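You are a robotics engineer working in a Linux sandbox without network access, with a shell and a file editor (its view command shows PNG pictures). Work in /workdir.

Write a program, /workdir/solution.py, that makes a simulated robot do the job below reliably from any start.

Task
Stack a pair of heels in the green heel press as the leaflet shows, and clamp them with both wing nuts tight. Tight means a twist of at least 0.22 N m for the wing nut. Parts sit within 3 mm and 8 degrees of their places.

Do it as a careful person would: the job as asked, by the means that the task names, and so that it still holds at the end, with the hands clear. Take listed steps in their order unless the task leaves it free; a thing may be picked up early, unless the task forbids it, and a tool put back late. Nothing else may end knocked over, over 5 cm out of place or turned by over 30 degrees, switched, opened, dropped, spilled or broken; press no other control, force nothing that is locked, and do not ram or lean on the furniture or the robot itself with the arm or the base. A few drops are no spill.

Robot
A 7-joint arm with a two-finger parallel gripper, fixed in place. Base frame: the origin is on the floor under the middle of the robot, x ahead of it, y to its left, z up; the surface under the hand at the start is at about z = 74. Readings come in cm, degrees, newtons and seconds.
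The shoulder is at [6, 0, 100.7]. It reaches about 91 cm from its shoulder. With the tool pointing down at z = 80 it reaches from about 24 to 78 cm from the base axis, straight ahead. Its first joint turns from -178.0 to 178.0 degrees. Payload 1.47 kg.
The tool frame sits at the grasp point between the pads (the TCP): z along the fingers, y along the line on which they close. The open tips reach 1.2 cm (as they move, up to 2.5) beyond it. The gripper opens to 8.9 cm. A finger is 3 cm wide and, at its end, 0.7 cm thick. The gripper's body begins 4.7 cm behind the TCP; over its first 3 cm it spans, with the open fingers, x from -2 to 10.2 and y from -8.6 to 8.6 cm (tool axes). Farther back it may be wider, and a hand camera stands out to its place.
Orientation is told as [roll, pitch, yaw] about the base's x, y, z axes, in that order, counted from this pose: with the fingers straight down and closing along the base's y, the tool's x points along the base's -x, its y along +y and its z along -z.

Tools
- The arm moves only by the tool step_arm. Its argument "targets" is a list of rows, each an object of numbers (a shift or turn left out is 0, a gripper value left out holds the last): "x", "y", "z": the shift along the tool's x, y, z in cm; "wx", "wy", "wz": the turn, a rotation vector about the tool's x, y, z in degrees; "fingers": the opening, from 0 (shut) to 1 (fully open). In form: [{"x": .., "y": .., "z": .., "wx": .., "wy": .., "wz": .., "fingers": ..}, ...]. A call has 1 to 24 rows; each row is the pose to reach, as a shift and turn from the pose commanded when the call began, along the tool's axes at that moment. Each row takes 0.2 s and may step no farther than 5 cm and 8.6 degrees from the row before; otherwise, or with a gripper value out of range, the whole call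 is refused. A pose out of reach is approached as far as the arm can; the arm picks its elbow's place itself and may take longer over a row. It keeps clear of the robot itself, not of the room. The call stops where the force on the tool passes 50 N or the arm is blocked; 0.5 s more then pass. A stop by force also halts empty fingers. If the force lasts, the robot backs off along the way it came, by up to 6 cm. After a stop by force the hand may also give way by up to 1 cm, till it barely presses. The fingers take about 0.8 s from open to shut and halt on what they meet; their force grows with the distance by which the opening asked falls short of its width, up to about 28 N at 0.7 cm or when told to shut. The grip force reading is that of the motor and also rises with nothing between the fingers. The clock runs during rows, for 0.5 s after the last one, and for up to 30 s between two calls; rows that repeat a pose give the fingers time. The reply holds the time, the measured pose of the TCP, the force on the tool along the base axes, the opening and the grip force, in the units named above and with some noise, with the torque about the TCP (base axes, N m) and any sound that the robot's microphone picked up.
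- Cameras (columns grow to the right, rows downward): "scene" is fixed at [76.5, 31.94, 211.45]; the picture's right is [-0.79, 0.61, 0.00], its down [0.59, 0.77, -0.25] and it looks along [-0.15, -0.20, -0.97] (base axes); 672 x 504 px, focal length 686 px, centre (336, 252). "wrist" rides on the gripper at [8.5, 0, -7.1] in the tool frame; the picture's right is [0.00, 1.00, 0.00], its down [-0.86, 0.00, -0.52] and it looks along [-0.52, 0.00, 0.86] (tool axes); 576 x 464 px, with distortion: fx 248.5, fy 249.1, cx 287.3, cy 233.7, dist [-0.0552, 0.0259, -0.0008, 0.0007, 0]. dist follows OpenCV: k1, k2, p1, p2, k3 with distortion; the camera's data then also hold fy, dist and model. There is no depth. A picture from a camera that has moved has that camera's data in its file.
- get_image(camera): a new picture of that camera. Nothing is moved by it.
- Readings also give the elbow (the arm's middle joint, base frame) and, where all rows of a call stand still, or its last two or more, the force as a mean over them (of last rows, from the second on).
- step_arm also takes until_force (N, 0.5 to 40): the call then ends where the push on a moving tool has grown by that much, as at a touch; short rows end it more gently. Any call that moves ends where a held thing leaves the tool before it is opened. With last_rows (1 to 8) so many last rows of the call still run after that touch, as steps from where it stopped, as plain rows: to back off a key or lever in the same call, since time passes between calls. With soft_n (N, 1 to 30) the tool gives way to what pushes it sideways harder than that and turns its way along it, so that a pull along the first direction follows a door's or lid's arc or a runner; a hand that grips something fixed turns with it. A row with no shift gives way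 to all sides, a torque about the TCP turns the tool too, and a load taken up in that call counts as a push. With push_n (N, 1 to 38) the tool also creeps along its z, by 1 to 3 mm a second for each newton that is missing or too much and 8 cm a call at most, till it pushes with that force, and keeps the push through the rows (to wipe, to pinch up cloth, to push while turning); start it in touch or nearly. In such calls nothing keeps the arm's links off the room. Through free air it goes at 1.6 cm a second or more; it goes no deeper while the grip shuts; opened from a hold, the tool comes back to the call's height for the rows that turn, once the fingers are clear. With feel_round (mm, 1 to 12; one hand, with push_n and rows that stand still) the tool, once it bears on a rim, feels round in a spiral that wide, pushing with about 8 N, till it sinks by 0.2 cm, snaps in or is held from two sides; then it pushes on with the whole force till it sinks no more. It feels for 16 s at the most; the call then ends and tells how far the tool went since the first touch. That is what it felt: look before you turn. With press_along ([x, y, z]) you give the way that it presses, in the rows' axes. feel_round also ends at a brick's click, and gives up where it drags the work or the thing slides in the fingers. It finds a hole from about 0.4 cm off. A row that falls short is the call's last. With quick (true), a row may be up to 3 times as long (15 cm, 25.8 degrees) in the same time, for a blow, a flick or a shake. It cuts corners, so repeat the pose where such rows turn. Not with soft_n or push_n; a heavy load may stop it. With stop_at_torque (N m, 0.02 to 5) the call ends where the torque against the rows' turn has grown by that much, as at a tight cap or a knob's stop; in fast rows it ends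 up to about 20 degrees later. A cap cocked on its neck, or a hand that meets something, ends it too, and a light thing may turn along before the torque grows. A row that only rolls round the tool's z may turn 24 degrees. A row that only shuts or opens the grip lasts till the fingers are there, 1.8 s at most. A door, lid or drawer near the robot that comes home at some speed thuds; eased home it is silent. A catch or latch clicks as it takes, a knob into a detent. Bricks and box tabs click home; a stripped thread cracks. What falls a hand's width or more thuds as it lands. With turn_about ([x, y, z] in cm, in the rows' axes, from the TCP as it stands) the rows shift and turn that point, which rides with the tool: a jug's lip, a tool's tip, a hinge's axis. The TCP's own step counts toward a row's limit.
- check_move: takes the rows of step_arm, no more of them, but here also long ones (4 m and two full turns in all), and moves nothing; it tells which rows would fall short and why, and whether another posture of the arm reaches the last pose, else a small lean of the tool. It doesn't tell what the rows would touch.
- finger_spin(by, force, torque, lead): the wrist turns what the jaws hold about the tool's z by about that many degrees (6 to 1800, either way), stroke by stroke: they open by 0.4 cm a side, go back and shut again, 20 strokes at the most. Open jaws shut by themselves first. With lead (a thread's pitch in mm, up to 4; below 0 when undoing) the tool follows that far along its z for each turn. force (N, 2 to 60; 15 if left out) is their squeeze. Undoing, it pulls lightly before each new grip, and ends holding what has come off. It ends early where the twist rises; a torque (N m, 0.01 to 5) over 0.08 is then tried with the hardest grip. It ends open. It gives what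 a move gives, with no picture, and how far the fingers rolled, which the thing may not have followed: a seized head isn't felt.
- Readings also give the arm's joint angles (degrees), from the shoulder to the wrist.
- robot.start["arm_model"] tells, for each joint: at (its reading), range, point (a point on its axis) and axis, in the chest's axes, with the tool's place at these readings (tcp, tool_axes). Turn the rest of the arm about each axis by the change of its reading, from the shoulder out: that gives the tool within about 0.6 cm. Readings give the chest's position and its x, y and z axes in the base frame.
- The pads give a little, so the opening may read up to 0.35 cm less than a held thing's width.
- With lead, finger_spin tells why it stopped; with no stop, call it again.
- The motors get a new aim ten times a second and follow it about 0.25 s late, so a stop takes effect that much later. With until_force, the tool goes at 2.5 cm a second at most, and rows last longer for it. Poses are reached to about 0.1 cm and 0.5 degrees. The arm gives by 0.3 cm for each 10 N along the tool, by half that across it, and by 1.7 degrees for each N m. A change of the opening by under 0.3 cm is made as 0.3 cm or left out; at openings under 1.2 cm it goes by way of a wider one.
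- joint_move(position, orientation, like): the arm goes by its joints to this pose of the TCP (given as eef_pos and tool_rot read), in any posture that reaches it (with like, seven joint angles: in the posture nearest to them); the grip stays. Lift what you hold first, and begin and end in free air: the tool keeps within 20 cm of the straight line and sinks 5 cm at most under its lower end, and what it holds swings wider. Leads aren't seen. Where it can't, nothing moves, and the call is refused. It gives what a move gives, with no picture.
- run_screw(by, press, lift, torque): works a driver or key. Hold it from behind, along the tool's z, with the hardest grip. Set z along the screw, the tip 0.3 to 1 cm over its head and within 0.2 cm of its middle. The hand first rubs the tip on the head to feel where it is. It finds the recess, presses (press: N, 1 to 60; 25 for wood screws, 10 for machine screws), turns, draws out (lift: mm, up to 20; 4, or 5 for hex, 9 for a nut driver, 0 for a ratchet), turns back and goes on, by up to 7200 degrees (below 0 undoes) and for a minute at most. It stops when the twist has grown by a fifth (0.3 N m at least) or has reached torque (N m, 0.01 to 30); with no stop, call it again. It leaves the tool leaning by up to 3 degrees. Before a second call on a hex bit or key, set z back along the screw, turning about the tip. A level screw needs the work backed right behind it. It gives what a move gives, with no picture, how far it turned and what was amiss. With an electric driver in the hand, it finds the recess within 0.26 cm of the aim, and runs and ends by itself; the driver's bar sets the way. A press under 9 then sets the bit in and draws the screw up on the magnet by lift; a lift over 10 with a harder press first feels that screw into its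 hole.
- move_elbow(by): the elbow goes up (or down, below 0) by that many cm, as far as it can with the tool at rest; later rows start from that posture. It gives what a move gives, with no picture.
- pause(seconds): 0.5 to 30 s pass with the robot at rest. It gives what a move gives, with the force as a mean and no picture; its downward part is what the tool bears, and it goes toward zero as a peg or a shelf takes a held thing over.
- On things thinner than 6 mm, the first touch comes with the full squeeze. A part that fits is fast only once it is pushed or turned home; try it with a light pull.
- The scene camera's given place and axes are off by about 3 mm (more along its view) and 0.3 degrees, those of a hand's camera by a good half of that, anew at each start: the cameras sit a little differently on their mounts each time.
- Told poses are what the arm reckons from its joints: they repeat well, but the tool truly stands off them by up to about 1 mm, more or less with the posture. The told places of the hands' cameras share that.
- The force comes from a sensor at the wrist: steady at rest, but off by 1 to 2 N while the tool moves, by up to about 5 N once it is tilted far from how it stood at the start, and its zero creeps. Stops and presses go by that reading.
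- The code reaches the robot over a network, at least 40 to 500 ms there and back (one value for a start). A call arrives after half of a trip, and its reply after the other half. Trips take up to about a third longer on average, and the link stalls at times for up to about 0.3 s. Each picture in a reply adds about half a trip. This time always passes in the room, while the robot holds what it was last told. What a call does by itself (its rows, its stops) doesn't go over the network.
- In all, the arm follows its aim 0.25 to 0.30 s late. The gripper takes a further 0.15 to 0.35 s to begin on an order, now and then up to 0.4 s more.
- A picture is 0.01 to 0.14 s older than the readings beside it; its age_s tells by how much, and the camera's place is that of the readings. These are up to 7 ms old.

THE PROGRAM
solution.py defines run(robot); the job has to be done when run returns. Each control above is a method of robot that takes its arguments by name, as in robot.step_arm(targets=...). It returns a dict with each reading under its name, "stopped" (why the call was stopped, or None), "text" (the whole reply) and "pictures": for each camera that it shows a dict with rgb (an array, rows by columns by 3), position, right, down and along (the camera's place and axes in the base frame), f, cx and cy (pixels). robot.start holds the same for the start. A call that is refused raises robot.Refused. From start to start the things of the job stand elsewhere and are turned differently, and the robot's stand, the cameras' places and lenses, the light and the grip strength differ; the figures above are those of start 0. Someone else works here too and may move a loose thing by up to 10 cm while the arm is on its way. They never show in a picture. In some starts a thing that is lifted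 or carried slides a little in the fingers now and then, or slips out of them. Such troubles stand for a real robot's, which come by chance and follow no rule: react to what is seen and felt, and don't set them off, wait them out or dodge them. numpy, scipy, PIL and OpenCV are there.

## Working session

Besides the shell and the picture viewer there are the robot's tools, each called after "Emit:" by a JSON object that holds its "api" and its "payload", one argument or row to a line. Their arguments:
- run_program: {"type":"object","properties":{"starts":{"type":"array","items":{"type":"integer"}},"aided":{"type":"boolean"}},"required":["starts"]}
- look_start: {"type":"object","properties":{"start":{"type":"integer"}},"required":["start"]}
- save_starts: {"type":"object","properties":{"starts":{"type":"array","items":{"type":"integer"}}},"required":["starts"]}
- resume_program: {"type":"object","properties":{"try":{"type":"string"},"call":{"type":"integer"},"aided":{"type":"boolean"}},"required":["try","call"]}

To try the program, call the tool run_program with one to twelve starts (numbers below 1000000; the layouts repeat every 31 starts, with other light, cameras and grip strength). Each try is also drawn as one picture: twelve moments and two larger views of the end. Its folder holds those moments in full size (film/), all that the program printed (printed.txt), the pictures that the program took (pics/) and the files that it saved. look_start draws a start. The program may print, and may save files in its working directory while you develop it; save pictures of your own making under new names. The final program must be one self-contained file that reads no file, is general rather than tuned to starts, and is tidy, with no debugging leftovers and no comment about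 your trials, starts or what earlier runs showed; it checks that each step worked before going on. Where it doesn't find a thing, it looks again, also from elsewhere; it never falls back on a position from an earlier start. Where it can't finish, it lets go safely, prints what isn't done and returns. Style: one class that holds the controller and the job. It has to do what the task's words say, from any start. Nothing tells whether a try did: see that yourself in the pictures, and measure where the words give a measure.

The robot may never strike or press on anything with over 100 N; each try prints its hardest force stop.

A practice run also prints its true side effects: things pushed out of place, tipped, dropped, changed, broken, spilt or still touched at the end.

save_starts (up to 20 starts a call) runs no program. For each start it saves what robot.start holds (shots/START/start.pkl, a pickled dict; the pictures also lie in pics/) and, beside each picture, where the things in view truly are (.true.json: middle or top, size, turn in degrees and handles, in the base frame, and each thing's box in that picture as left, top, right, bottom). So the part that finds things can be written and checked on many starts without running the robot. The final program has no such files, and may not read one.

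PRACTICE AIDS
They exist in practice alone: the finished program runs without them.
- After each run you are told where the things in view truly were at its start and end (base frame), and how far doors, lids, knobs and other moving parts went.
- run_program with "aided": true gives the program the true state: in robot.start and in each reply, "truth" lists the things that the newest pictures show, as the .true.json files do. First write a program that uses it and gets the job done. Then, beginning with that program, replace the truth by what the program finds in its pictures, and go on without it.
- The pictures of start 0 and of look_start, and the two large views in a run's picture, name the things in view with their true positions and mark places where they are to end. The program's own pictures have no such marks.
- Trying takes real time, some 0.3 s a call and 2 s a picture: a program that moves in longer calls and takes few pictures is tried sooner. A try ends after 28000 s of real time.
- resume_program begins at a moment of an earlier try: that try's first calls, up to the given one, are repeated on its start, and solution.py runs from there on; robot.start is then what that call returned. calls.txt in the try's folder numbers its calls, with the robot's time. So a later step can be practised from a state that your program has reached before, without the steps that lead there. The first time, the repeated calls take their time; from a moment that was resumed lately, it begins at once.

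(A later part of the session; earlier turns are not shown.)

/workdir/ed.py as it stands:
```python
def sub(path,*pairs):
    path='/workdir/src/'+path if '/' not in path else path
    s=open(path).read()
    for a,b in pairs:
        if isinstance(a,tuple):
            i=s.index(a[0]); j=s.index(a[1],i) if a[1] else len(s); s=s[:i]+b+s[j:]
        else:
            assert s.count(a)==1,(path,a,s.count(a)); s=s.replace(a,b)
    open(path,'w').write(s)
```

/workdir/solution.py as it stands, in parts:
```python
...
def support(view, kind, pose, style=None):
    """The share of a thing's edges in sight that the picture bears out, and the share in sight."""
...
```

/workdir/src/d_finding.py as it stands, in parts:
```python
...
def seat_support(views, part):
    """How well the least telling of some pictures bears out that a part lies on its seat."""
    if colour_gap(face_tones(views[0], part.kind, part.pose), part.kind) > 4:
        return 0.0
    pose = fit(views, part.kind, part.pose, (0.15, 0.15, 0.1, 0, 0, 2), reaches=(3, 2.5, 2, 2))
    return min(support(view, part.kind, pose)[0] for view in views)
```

View /workdir/v/a.png

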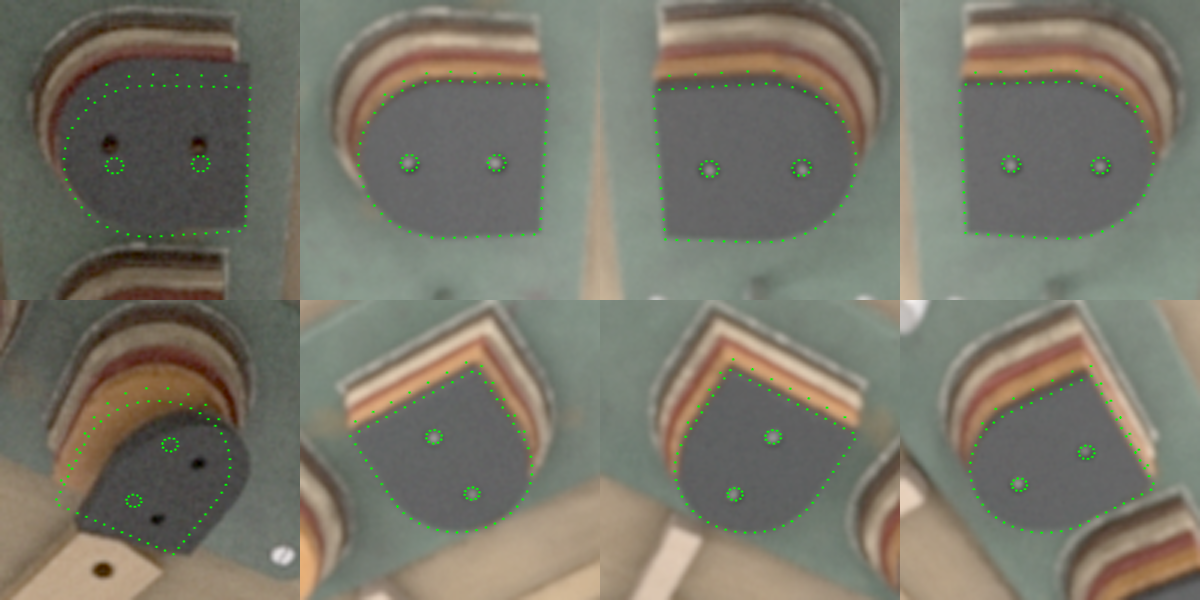

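```bash
cd /workdir && grep -n "def seat_support" -A32 src/d_finding.py && grep -n "def check_seated" -A45 src/f_job.py
```

```text
411:def seat_support(views, part):
412-    """How well the least telling of some pictures bears out that a part lies on its seat."""
413-    if colour_gap(face_tones(views[0], part.kind, part.pose), part.kind) > 4:
414-        return 0.0
415-    pose = fit(views, part.kind, part.pose, (0.15, 0.15, 0.1, 0, 0, 2), reaches=(3, 2.5, 2, 2))
416-    return min(support(view, part.kind, pose)[0] for view in views)
727:    def check_seated(self, part, views):
728-        """Make sure that a stacked part lies on its seat; in doubt, look from the far side too."""
729-        for _ in range(2 - len(views)):
730-            if not views or seat_support(views, part) < 0.7:
731-                yaws = heading(self.tool) + np.arange(120, 241, 30)
732-                if self.aim_camera(part.pose[:3, 3], 22, yaws, (0, 12)):
733-                    self.set_fingers(FULL_OPENING)
734-                    views.append(self.picture())
735-        if views and seat_support(views, part) < 0.45:
736-            self.stacked = [other for other in self.stacked if other is not part]
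737-            self.lose(part, f"the {part.kind} does not lie on its seat")
738-
739-    def wrist_roll(self):
740-        return (bearing(self.tool) - heading(self.tool) + 180) % 360 - 180
741-
742-    def roll_wrist(self, roll, step, **options):
743-        """Turn the hand about its own axis to a roll; tell why it stopped short, if it did."""
744-        angle = roll - self.wrist_roll()
745-        count = int(abs(angle) / step) + 1
746-        for calls in np.array_split(np.ones(count), count // 24 + 1):
747-            steps = np.cumsum(calls)[:, None] * (0, 0, 0, 0, 0, angle / count)
748-            stopped = self.run_rows(steps, **options)
749-            if stopped:
750-                break
751-        return stopped
752-
753-    def go_over_stud(self, stud, roll):
754-        joints = posture(on_stud(stud, 0, 5.5))
755-        if joints is None or not self.travel(np.r_[joints[:6], joints[6] + roll]):
756-            raise Mishap("a stud cannot be reached")
757-
758-    def screw_on(self):
759-        """One go at getting a wing nut onto the thread of a free stud."""
760-        for part, stud in product(self.parts(NUT), self.seats(NUT)):
761-            if np.linalg.norm((part.pose - stud)[:3, 3]) < 0.9 and tilt(part.pose) < 12:
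762-                self.take_on_stud(part, stud)
763-                self.catch_thread(stud, FIRST_TURN / 2)
764-                break
765-        else:
766-            self.fetch(NUT)
767-            stud = min(self.seats(NUT), key=lambda seat: apart(seat, self.tool))
768-            if self.held.final and self.held.width < 2 and self.set_on_stud(stud):
769-                self.catch_thread(stud, 0)
770-        self.put_aside()
771-
772-    def take_on_stud(self, part, stud):
```

```bash
cd /workdir && cat t45.py | head -60; wc -l src/*.py; cat mk.sh
```

```text
from dv import *
C=[('050_start205',264,267)]
for d in sorted(glob.glob('runs/052*')):
    L=open(d+'/log.txt').read().split('\n')
    for i,l in enumerate(L):
        if l.endswith('picture') and "{'fingers': 1.0}" in L[i-1] and not any('HUNT' in x for x in L[i:i+14]) or l.endswith('picture') and 'not lie' in L[i+1]:
            j=max(j for j in range(i) if L[j].endswith('picture'))
            if "'z': -" not in L[j-1] or 'fingers' not in L[j-2] or 'MISHAP' in L[j-2]+L[j-3]: continue
            C.append((d[5:],*[int(L[x].split('#')[1].split()[0]) for x in (j,i)]))
ims=[]
for d,a,b in C:
    V=[cview(f"runs/{d}/c{x:04d}.pkl") for x in (a,b)]
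    k,seat=V[1][1]['stacked'][-1]; vs=[v for v,_ in V]
    p=fit(vs,k,seat,(0.15,0.15,0.1,0,0,2),reaches=(3,2.5,2,2))
    q=fit(vs,k,seat,(0.5,0.5,0.5,4,4,4),reaches=(9,7,5,4,3,2.5,2))
    print(d[-3:],a,k[:6],'narrow',np.array([support(v,k,p)[0] for v in vs]),'%.2f'%borne_out(vs,k,p),'step',np.array([support(v,k,p,STEP)[0] for v in vs]),'wide',np.array([support(v,k,q)[0] for v in vs]),(q-seat)[:3,3],'%.1f disp %.2f'%(tilt(q),displacement(k,q,seat)))
    if d[-3:] in('205','212') and k==LAYERS[4]:
        for v in vs: v.rgb=np.clip(255*(v.rgb/255)**.7,0,255); ims.append(draw(v,[(k,p)],3,(seat[:3,3],50),False))
cv2.imwrite('v/a.png',np.vstack([np.hstack(ims[0::2]),np.hstack(ims[1::2])]))
   283 src/a_geometry.py
   122 src/b_models.py
   262 src/c_vision.py
   416 src/d_finding.py
   205 src/e_grasps.py
   992 src/f_job.py
  2280 total
#!/bin/bash
# usage: mk.sh [extra files]  -> solution.py
cd /workdir; cat src/[a-z]_*.py "$@" > solution.py; cat src/[a-z]_*.py > lib.py
```

```bash
cd /workdir && python3 - <<'E'
from ed import sub
sub('src/d_finding.py',('"""How well the least telling of some pictures bears out that a part lies on its seat."""','"""How well some pictures, on average, bear out that a part lies on its seat."""'),
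('return min(support(view, part.kind, pose)[0] for view in views)','return np.mean([support(view, part.kind, pose)[0] for view in views])'))
sub('src/f_job.py',('seat_support(views, part) < 0.45:','seat_support(views, part) < 0.42:'))
E
./mk.sh; python3 t31.py; awk 'length>100' solution.py; wc solution.py; sed -n 1,420p solution.py
```

```text
unused fn __init__
  2280  12891 107242 solution.py
"""Stack a pair of heels in the green heel press and clamp them with both wing nuts.

Lengths are in cm and angles in degrees. A pose is a 4 x 4 matrix in the base frame.
The press frame lies on the bench midway between the studs: x runs from stud to stud
and y points to the round backs of the heels.
"""
from contextlib import suppress
from itertools import islice, product
from types import SimpleNamespace

import cv2
import numpy as np
from scipy.spatial import ConvexHull
from scipy.spatial.transform import Rotation

# ------------------------------------------------------------------------------ poses

X, Y, Z = 0, 1, 2
UP = np.array([0.0, 0.0, 1.0])


def rotations(axis, radians):
    """Rotation matrices about one coordinate axis, for any array of angles."""
    i, j = (axis + 1) % 3, (axis + 2) % 3
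    matrix = np.zeros(np.shape(radians) + (3, 3))
    matrix[..., axis, axis] = 1
    matrix[..., i, i] = matrix[..., j, j] = np.cos(radians)
    matrix[..., j, i] = np.sin(radians)
    matrix[..., i, j] = -matrix[..., j, i]
    return matrix


def frame(axes, origin=(0, 0, 0)):
    pose = np.eye(4)
    pose[:3, :3], pose[:3, 3] = axes, origin
    return pose


def shift(x=0.0, y=0.0, z=0.0):
    return frame(np.eye(3), (x, y, z))


def turn(axis, degrees):
    return frame(rotations(axis, np.radians(degrees)))


def twist(values):
    """The pose given by a shift and a rotation vector."""
    return frame(Rotation.from_rotvec(values[3:], degrees=True).as_matrix(), values[:3])


def untwist(pose):
    return np.r_[pose[:3, 3], Rotation.from_matrix(pose[:3, :3]).as_rotvec(degrees=True)]


def inverse(pose):
    return frame(pose[:3, :3].T, -pose[:3, :3].T @ pose[:3, 3])


def carry(pose, points):
    return np.asarray(points, float) @ pose[:3, :3].T + pose[:3, 3]


def raised(pose, height):
    return shift(z=height) @ pose


def heading(pose):
    return np.degrees(np.arctan2(pose[1, 0], pose[0, 0]))


def tilt(pose):
    return np.degrees(np.arccos(np.clip(pose[2, 2], -1, 1)))


def apart(first, second):
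    """Horizontal distance between two poses."""
    return np.linalg.norm(first[:2, 3] - second[:2, 3])


def alike(first, second, distance=2.5, angle=14):
    """Whether two poses are nearly the same."""
    difference = untwist(inverse(first) @ second)
    return np.linalg.norm(difference[:3]) < distance and np.linalg.norm(difference[3:]) < angle


def unit(vectors):
    return vectors / (np.linalg.norm(vectors, axis=-1, keepdims=True) + 1e-12)


def box(xs, ys, zs):
    return np.array(list(product(xs, ys, zs)), float)


def arc(centre, radius, first, last, count):
    angles = np.radians(np.linspace(first, last, count))
    return np.asarray(centre) + radius * np.c_[np.cos(angles), np.sin(angles)]


def circle(centre, radius, count=12):
    return arc(centre, radius, 0, 360, count + 1)[:-1]


def level(outline, height):
    return np.c_[outline, np.full(len(outline), height)]


def prism(outline, bottom, top):
    return np.r_[level(outline, bottom), level(outline, top)]


def rectangle(half_x, half_y):
    return np.array([[half_x, -half_y], [half_x, half_y], [-half_x, half_y], [-half_x, -half_y]])


# -------------------------------------------------------------------------------- arm

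BENCH_Z = 74.0
SHOULDER = np.array([6.0, 0.0, 100.7])
UPPER_ARM = np.array([5.25, 0.0, 29.3])
FOREARM = np.array([-7.75, 0.0, 34.25])
HAND = np.array([-7.6, 0.0, 24.68])
FLANGE_TO_TOOL = np.diag([-1.0, -1.0, 1.0])
TOOL_DOWN = turn(Y, 180)
JOINT_RANGE = np.array([[-168, 168], [-70, 112], [-80, 80], [34, 184],
                        [-95, 95], [-60, 170], [-168, 168]])
FULL_OPENING = 8.89
PAD_HALF = 1.55
CAMERA_AT = np.array([8.5, 0.0, -7.1])
CAMERA_LOOK = np.array([-0.518, 0.0, 0.855])


def hand(yaw, lean=0.0):
    """Tool axes with the camera towards `yaw` and the fingers leaning out that way."""
    return turn(Z, yaw) @ turn(Y, -lean) @ turn(X, 180)


def links(joints):
    """Frames of the forearm and of the next two links, all at the wrist point, and the tool's."""
    q = np.radians(joints)
    upper = rotations(Z, q[0]) @ rotations(Y, q[1]) @ rotations(Z, q[2])
    fore = upper @ rotations(Y, q[3])
    fork = fore @ rotations(Z, q[4])
    last = fork @ rotations(Y, q[5])
    wrist = SHOULDER + upper @ UPPER_ARM + fore @ FOREARM
    return (frame(fore, wrist), frame(fork, wrist), frame(last, wrist),
            frame(last @ rotations(Z, q[6]) @ FLANGE_TO_TOOL, wrist + last @ HAND))


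def forward(joints):
    return links(joints)[-1]


def postures(tool):
    """Joint angles that reach a tool pose, one or more for each angle of the last joint."""
    q7 = np.radians(np.arange(-168, 169, 3.0))
    last = tool[:3, :3] @ FLANGE_TO_TOOL @ rotations(Z, -q7)
    wrist = tool[:3, 3] - last @ HAND - SHOULDER
    upper, fore = np.linalg.norm(UPPER_ARM), np.linalg.norm(FOREARM)
    bend = ((wrist ** 2).sum(1) - upper ** 2 - fore ** 2) / (2 * upper * fore)
    q4 = (np.arccos(np.clip(bend, -1, 1)) + np.arctan2(UPPER_ARM[0], UPPER_ARM[2])
          - np.arctan2(FOREARM[0], FOREARM[2]))
    in_fore = FOREARM + np.einsum("nji,j->ni", rotations(Y, q4), UPPER_ARM)
    in_hand = np.einsum("nji,nj->ni", last, wrist)
    sine = -in_hand[:, 1] / np.minimum(in_fore[:, 0], -1e-6)
    solvable = (abs(bend) < 1) & (abs(sine) < 1)
    found = []
    for q5 in (np.arcsin(np.clip(sine, -1, 1)), np.pi - np.arcsin(np.clip(sine, -1, 1))):
        q6 = (np.arctan2(in_fore[:, 0] * np.cos(q5), in_fore[:, 2])
              - np.arctan2(in_hand[:, 0], in_hand[:, 2]))
        arm = last @ rotations(Y, -q6) @ rotations(Z, -q5) @ rotations(Y, -q4)
        for side in (1, -1):
            q1 = np.arctan2(side * arm[:, 1, 2], side * arm[:, 0, 2])
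            q2 = side * np.arccos(np.clip(arm[:, 2, 2], -1, 1))
            q3 = np.arctan2(side * arm[:, 2, 1], -side * arm[:, 2, 0])
            found.append(np.degrees(np.c_[q1, q2, q3, q4, q5, q6, q7])[solvable])
    joints = (np.concatenate(found) + 180) % 360 - 180
    return joints[((joints >= JOINT_RANGE[:, 0]) & (joints <= JOINT_RANGE[:, 1])).all(1)]


def strain(joints):
    """How awkward postures are: elbow aside, arm stretched, wrist bent back, a joint at its end."""
    q = np.asarray(joints).T
    return (abs(q[2]) + 0.3 * abs(q[4]) + 2 * np.maximum(0, abs(q[6]) - 150)
            + 3 * np.maximum(0, 50 - q[3]) + 2 * np.maximum(0, q[3] - 152)
            + np.clip(15 - 3 * q[5], 0, 60))


def posture(tool, near=None):
    """The easiest posture for a tool pose, or the one closest to `near`; None if out of reach."""
    joints = postures(tool)
    if not len(joints):
        return None
    cost = strain(joints)
    if near is not None:
        cost = 0.2 * cost + abs(joints - near).sum(1)
    return joints[cost.argmin()]


def tool_path(first, last):
    """Where the TCP passes while the joints go evenly from one posture to another."""
    return np.array([forward(joints)[:3, 3] for joints in np.linspace(first, last, 9)])


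def path_length(route):
    points = np.concatenate([tool_path(*leg) for leg in zip(route, route[1:])])
    return np.linalg.norm(np.diff(points, axis=0), axis=1).sum()


def tip_reach(opening):
    """How far the fingertips stand beyond the TCP: they swing forward as they close."""
    return np.sqrt(5.5 ** 2 - (opening / 2 - 0.9) ** 2) - 2.934


def finger_pieces(opening):
    """Convex pieces of both fingers and their links, in the tool frame."""
    tip, pad = tip_reach(opening), opening / 2
    pieces = [
        box((-PAD_HALF, PAD_HALF), (pad, pad + 0.72), (tip - 3.9, tip)),
        box((-1.1, 1.1), (pad + 0.3, pad + 1.42), (tip - 4.5, tip - 1.25)),
        np.r_[box((-1.2, 1.2), (pad + 0.3, pad + 1.5), (tip - 3.3,)),
              box((-1.2, 1.2), (pad + 1.0, pad + 3.7), (tip - 5.6, tip - 7.0))],
        np.r_[box((-1.9, 1.9), (pad + 0.35, pad + 1.85), (tip - 3.9, tip - 4.9)),
              box((-1.9, 1.9), (1.2, 3.2), (-7.6,))],
        np.r_[box((-1.2, 1.2), (pad + 2.0, pad + 4.1), (tip - 6.2,)),
              box((-1.2, 1.2), (3.0, 5.8), (-8.6,))],
    ]
    return pieces + [piece * (1, -1, 1) for piece in pieces]


def finger_probes(opening):
    """Points on the fingers that stand for them when clearance is checked."""
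    tip, pad = tip_reach(opening), opening / 2
    across = np.linspace(-PAD_HALF, PAD_HALF, 7)
    link = np.linspace(-1.9, 1.9, 6)
    points = np.r_[box(across, (pad, pad + 0.72), tip - np.array([0, 0.7, 1.5, 2.3, 3.1])),
                   box((-1.1, 0, 1.1), (pad + 1.42,), (tip - 1.25, tip - 2.2, tip - 3.3)),
                   box(link, (pad + 0.35, pad + 1.1, pad + 1.85), (tip - 4,)),
                   box(link, 0.8 * pad + np.array([0.5, 1.3, 2.1]), (tip - 5.2,)),
                   box(link, 0.6 * pad + np.array([0.7, 1.5, 2.3]), (tip - 6.3,)),
                   box((-1.2, -0.4, 0.4, 1.2), (pad + 2.6,), (tip - 4.6,)),
                   box((-1.2, -0.4, 0.4, 1.2), (pad + 3.3, pad + 4.0), (tip - 5.6, tip - 7))]
    return np.r_[points, points * (1, -1, 1)]


LINK_BALLS = (
    np.array([[7.75, -8, -34.25, 8], [6, 0, -34.25, 8], [0, 0, -30, 6], [0, 0, -25, 5.2],
              [0, 0, -20, 5]]),
    np.array([[0, 0, -15, 5], [0, -3, -11.5, 4.8], [0, -5.5, -7.5, 4.6], [0, -6, -3.5, 4.6],
              [0, -5.5, 0, 5.2], [0, 2, 0, 5.5]]),
    np.array([[-3.8, 0, 0, 5.5], [-7.6, 0, -0.3, 5.5], [-7.6, 0, 4.5, 5.2], [-7.6, 0, 8.7, 5]]),
    np.r_[np.c_[box((-1, 1), np.arange(-3.3, 3.4, 1.1), (-5.7,)), np.full(14, 1.1)],
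          np.c_[box((-1.5, 0, 1.5), np.arange(-4.5, 4.6, 1.5), (-7.6,)), np.full(21, 1.4)],
          np.c_[box((-1, 1), (-3, 0, 3), (-9.6, -12.5)), np.full(12, 3.0)],
          np.c_[box((7.4, 9.2), (-1.2, 1.2), (-7.2, -9.2)), np.full(8, 1.5)],
          [[6.5, 0, -12, 2], [-3.5, 0, -12, 2.4]]],
)


def arm_balls(joints):
    """Balls (centre and radius) that cover the arm from the elbow to the palm and the camera."""
    return np.concatenate([np.c_[carry(link, balls[:, :3]), balls[:, 3]]
                           for link, balls in zip(links(joints), LINK_BALLS)])


def solid(points):
    """Face planes of the convex body that reaches from the points down through the bench."""
    planes = ConvexHull(np.r_[points, level(points[:, :2], BENCH_Z - 40)]).equations
    planes = planes[planes[:, 2] > -0.5]
    return planes[np.unique(planes.round(3), axis=0, return_index=True)[1]]


def bundle(solids):
    """Solids packed for `gaps`."""
    return np.concatenate(solids), np.cumsum([0] + [len(s) for s in solids[:-1]])


def gaps(points, bundled):
    """Distance from each point to the nearest solid; negative inside one."""
    planes, starts = bundled
    return np.maximum.reduceat(points @ planes[:, :3].T + planes[:, 3], starts, axis=1).min(1)


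# ------------------------------------------------------------------------------ parts

LAYERS = ("dark lift", "pale lift", "oxblood lift", "tan lift", "rubber top piece")
CAUL, BAR, NUT = "wooden caul", "pressure bar", "wing nut"
AS_HELD = {"rubber top piece": "squeezed top piece"}
PRESS, RACK, LEAFLET = "heel press", "bar rest", "leaflet"
WANTED = {**dict.fromkeys(LAYERS, 2), CAUL: 1, BAR: 1, NUT: 2}

LAYER_THICKNESS = 0.8
BREAST_Y = -2.3
PLATE_TOP, PIN_TOP, BAR_TOP, STUD_TOP = 1.6, 5.6, 7.6, 8.7
HEEL_X, HEEL_Y, STUD_X = 4.0, -0.12, 10.5
RACK_TOP, RACK_AHEAD = 1.2, 3.3
HUB_RADIUS, HUB_HEIGHT, WING_SPAN, THREAD_PITCH = 0.8, 1.25, 4.4, 0.125
WING = np.array([[0.75, 0.25], [1.2, 0.35], [2.2, 1.25], [2.15, 2.05], [1.92, 2.3],
                 [1.5, 2.3], [1.2, 2.12], [0.7, 1.35]])

STEP, HOLE, LINE = 0, 1, 2


def trace(corners, spacing, style=STEP, facing=UP):
    """Samples along a closed polygon: point, tangent, the way it must be seen from, style.

    With facing None a sample is seen from outside the polygon, which runs anticlockwise.
    """
    sides = np.roll(corners, -1, 0) - corners
    ends = np.cumsum(np.linalg.norm(sides, axis=1))
    count = max(int(ends[-1] / spacing), 8)
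    along = (np.arange(count) + 0.5) * ends[-1] / count
    side = np.searchsorted(ends, along)
    tangents = unit(sides)[side]
    points = corners[side] + sides[side] - tangents * (ends[side] - along)[:, None]
    faces = np.cross(tangents, UP) if facing is None else np.tile(facing, (count, 1))
    return np.c_[points, tangents, faces, np.full(count, style)]


def slab(outline, thickness, holes, hole_radius, spacing, colour):
    """A flat part with holes. Its frame lies in its underside, midway between the holes."""
    top = trace(level(outline, thickness), spacing)
    rims = [trace(level(circle(at, hole_radius, 48), height), 0.13, HOLE, facing)
            for at, (height, facing) in product(holes, ((thickness, UP), (0, -UP)))]
    edges = np.concatenate([top, trace(level(outline, 0), 2 * spacing, facing=None)] + rims)
    return SimpleNamespace(outline=outline, thickness=thickness, top=top, edges=edges,
                           colour=np.array(colour), pieces=[prism(outline, 0, thickness)],
                           skin=prism(top[::2, :2], 0, thickness))


def heel_outline(width, length, breast=BREAST_Y):
    radius = width / 2
    return np.r_[[[-0.945 * radius, breast], [0.945 * radius, breast]],
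                 arc((0, breast + length - radius), radius, 0, 180, 19)]


def heel_layer(width, length, colour, squeeze=1.0):
    model = slab(heel_outline(width, length) * (1, squeeze), LAYER_THICKNESS,
                 [(0, -1.1 * squeeze), (0, 1.1 * squeeze)], 0.22, 0.3, colour)
    model.width, model.length = width, length
    return model


def clamp_bar(width, thickness, colour):
    model = slab(rectangle(12, width / 2), thickness, [(-STUD_X, 0), (STUD_X, 0)],
                 0.46, 0.5, colour)
    model.width = width
    return model


def wing_nut():
    """Its frame lies in the foot of the hub: z along the bore, x along the wings."""
    wing = prism(WING, -0.17, 0.17)[:, [0, 2, 1]]
    hub, bore = circle((0, 0), HUB_RADIUS, 24), circle((0, 0), 0.4, 48)
    rims = [trace(level(bore, HUB_HEIGHT), 0.15, HOLE), trace(level(bore, 0), 0.15, HOLE, -UP),
            trace(level(hub, 0), 0.25, facing=-UP)]
    blade = trace(level(WING, 0), 0.3)[:, [0, 2, 1]]
    return SimpleNamespace(pieces=[prism(hub, 0, HUB_HEIGHT), wing, wing * (-1, 1, 1)],
                           edges=np.concatenate(rims),
                           skin=np.r_[prism(hub[::2], 0, HUB_HEIGHT), blade, blade * (-1, 1, 1)])


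def heel_press():
    plate = np.concatenate([arc((x, y), 1.2, first, first + 90, 4) for x, y, first in (
        (11.7, 3.8, 0), (-11.7, 3.8, 90), (-11.7, -3.35, 180), (11.7, -3.35, 270))])
    lines = [trace(level(heel_outline(6.12, 6.12, -2.58) + (x, 0), PLATE_TOP + 0.04), 0.3, LINE)
             for x in (-HEEL_X, HEEL_X)]
    screws = [trace(level(circle(at, 0.38, 48), PLATE_TOP + 0.06), 0.2)
              for at in product((-11.51, 11.51), (-3.32, 3.7))]
    studs = [prism(circle((x, 0), 0.42, 8), 0, STUD_TOP) for x in (-STUD_X, STUD_X)]
    pins = [box((x - 0.2, x + 0.2), (-1.45, 1.2), (0, PIN_TOP)) for x in (-HEEL_X, HEEL_X)]
    return SimpleNamespace(edges=np.concatenate(lines + screws),
                           pieces=[prism(plate, 0, PLATE_TOP)] + studs + pins)


def bar_rest():
    rails = [rectangle(0.6, 4.8) + (x, 0) for x in (-7, 7)]
    return SimpleNamespace(
        edges=np.concatenate([trace(level(rail, RACK_TOP), 0.4) for rail in rails]),
        pieces=[prism(rail, 0, RACK_TOP) for rail in rails] + [prism(rectangle(7, 0.9), 0, 0.4)])


def leaflet():
    """A card on a stand. Its frame lies under the middle of the lower edge; it leans along y."""
    face = np.array([[-21, 0, 0.7], [21, 0, 0.7], [21, 15.0, 26.7], [-21, 15.0, 26.7]])
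    return SimpleNamespace(edges=trace(face, 1.5, facing=np.array([0, -0.866, 0.5])),
                           pieces=[np.r_[face, box((-21, 21), (0, 19.3), (0,))]])


MODELS = {
    "dark lift": heel_layer(5.8, 5.8, (-0.54, 0.14, -0.11)),
    "pale lift": heel_layer(5.4, 5.5, (0.37, -0.03, -0.04)),
    "oxblood lift": heel_layer(5.0, 5.2, (-0.44, 0.56, -0.21)),
    "tan lift": heel_layer(4.6, 4.9, (-0.06, 0.27, 0.30)),
    "rubber top piece": heel_layer(4.3, 4.7, (-0.9, -0.18, -0.29)),
    "squeezed top piece": heel_layer(4.3, 4.7, (-0.9, -0.18, -0.29), 0.96),
    CAUL: clamp_bar(3.6, 1.2, (0.4, 0.06, 0.05)),
    BAR: clamp_bar(2.0, 0.8, (0.4, -0.14, -0.24)),
    NUT: wing_nut(),
    PRESS: heel_press(),
    RACK: bar_rest(),
    LEAFLET: leaflet(),
}


# ----------------------------------------------------------------------------- vision

TO_TONES = np.array([[1 / 3, 1, 0], [1 / 3, -1, 1], [1 / 3, 0, -1]], np.float32)


def make_view(picture, mount=None, tool=None, opening=None):
    """A picture with its camera. For the wrist camera the gripper's own image is masked.

    `tones` holds the logarithms of brightness, of red over green and of green over blue,
    each counted from that of the bench.
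    """
    rgb = np.asarray(picture["rgb"], np.float32)
    axes = np.c_[picture["right"], picture["down"], picture["along"]]
    told = frame(Rotation.from_matrix(axes).as_matrix(), picture["position"])
    view = SimpleNamespace(
```

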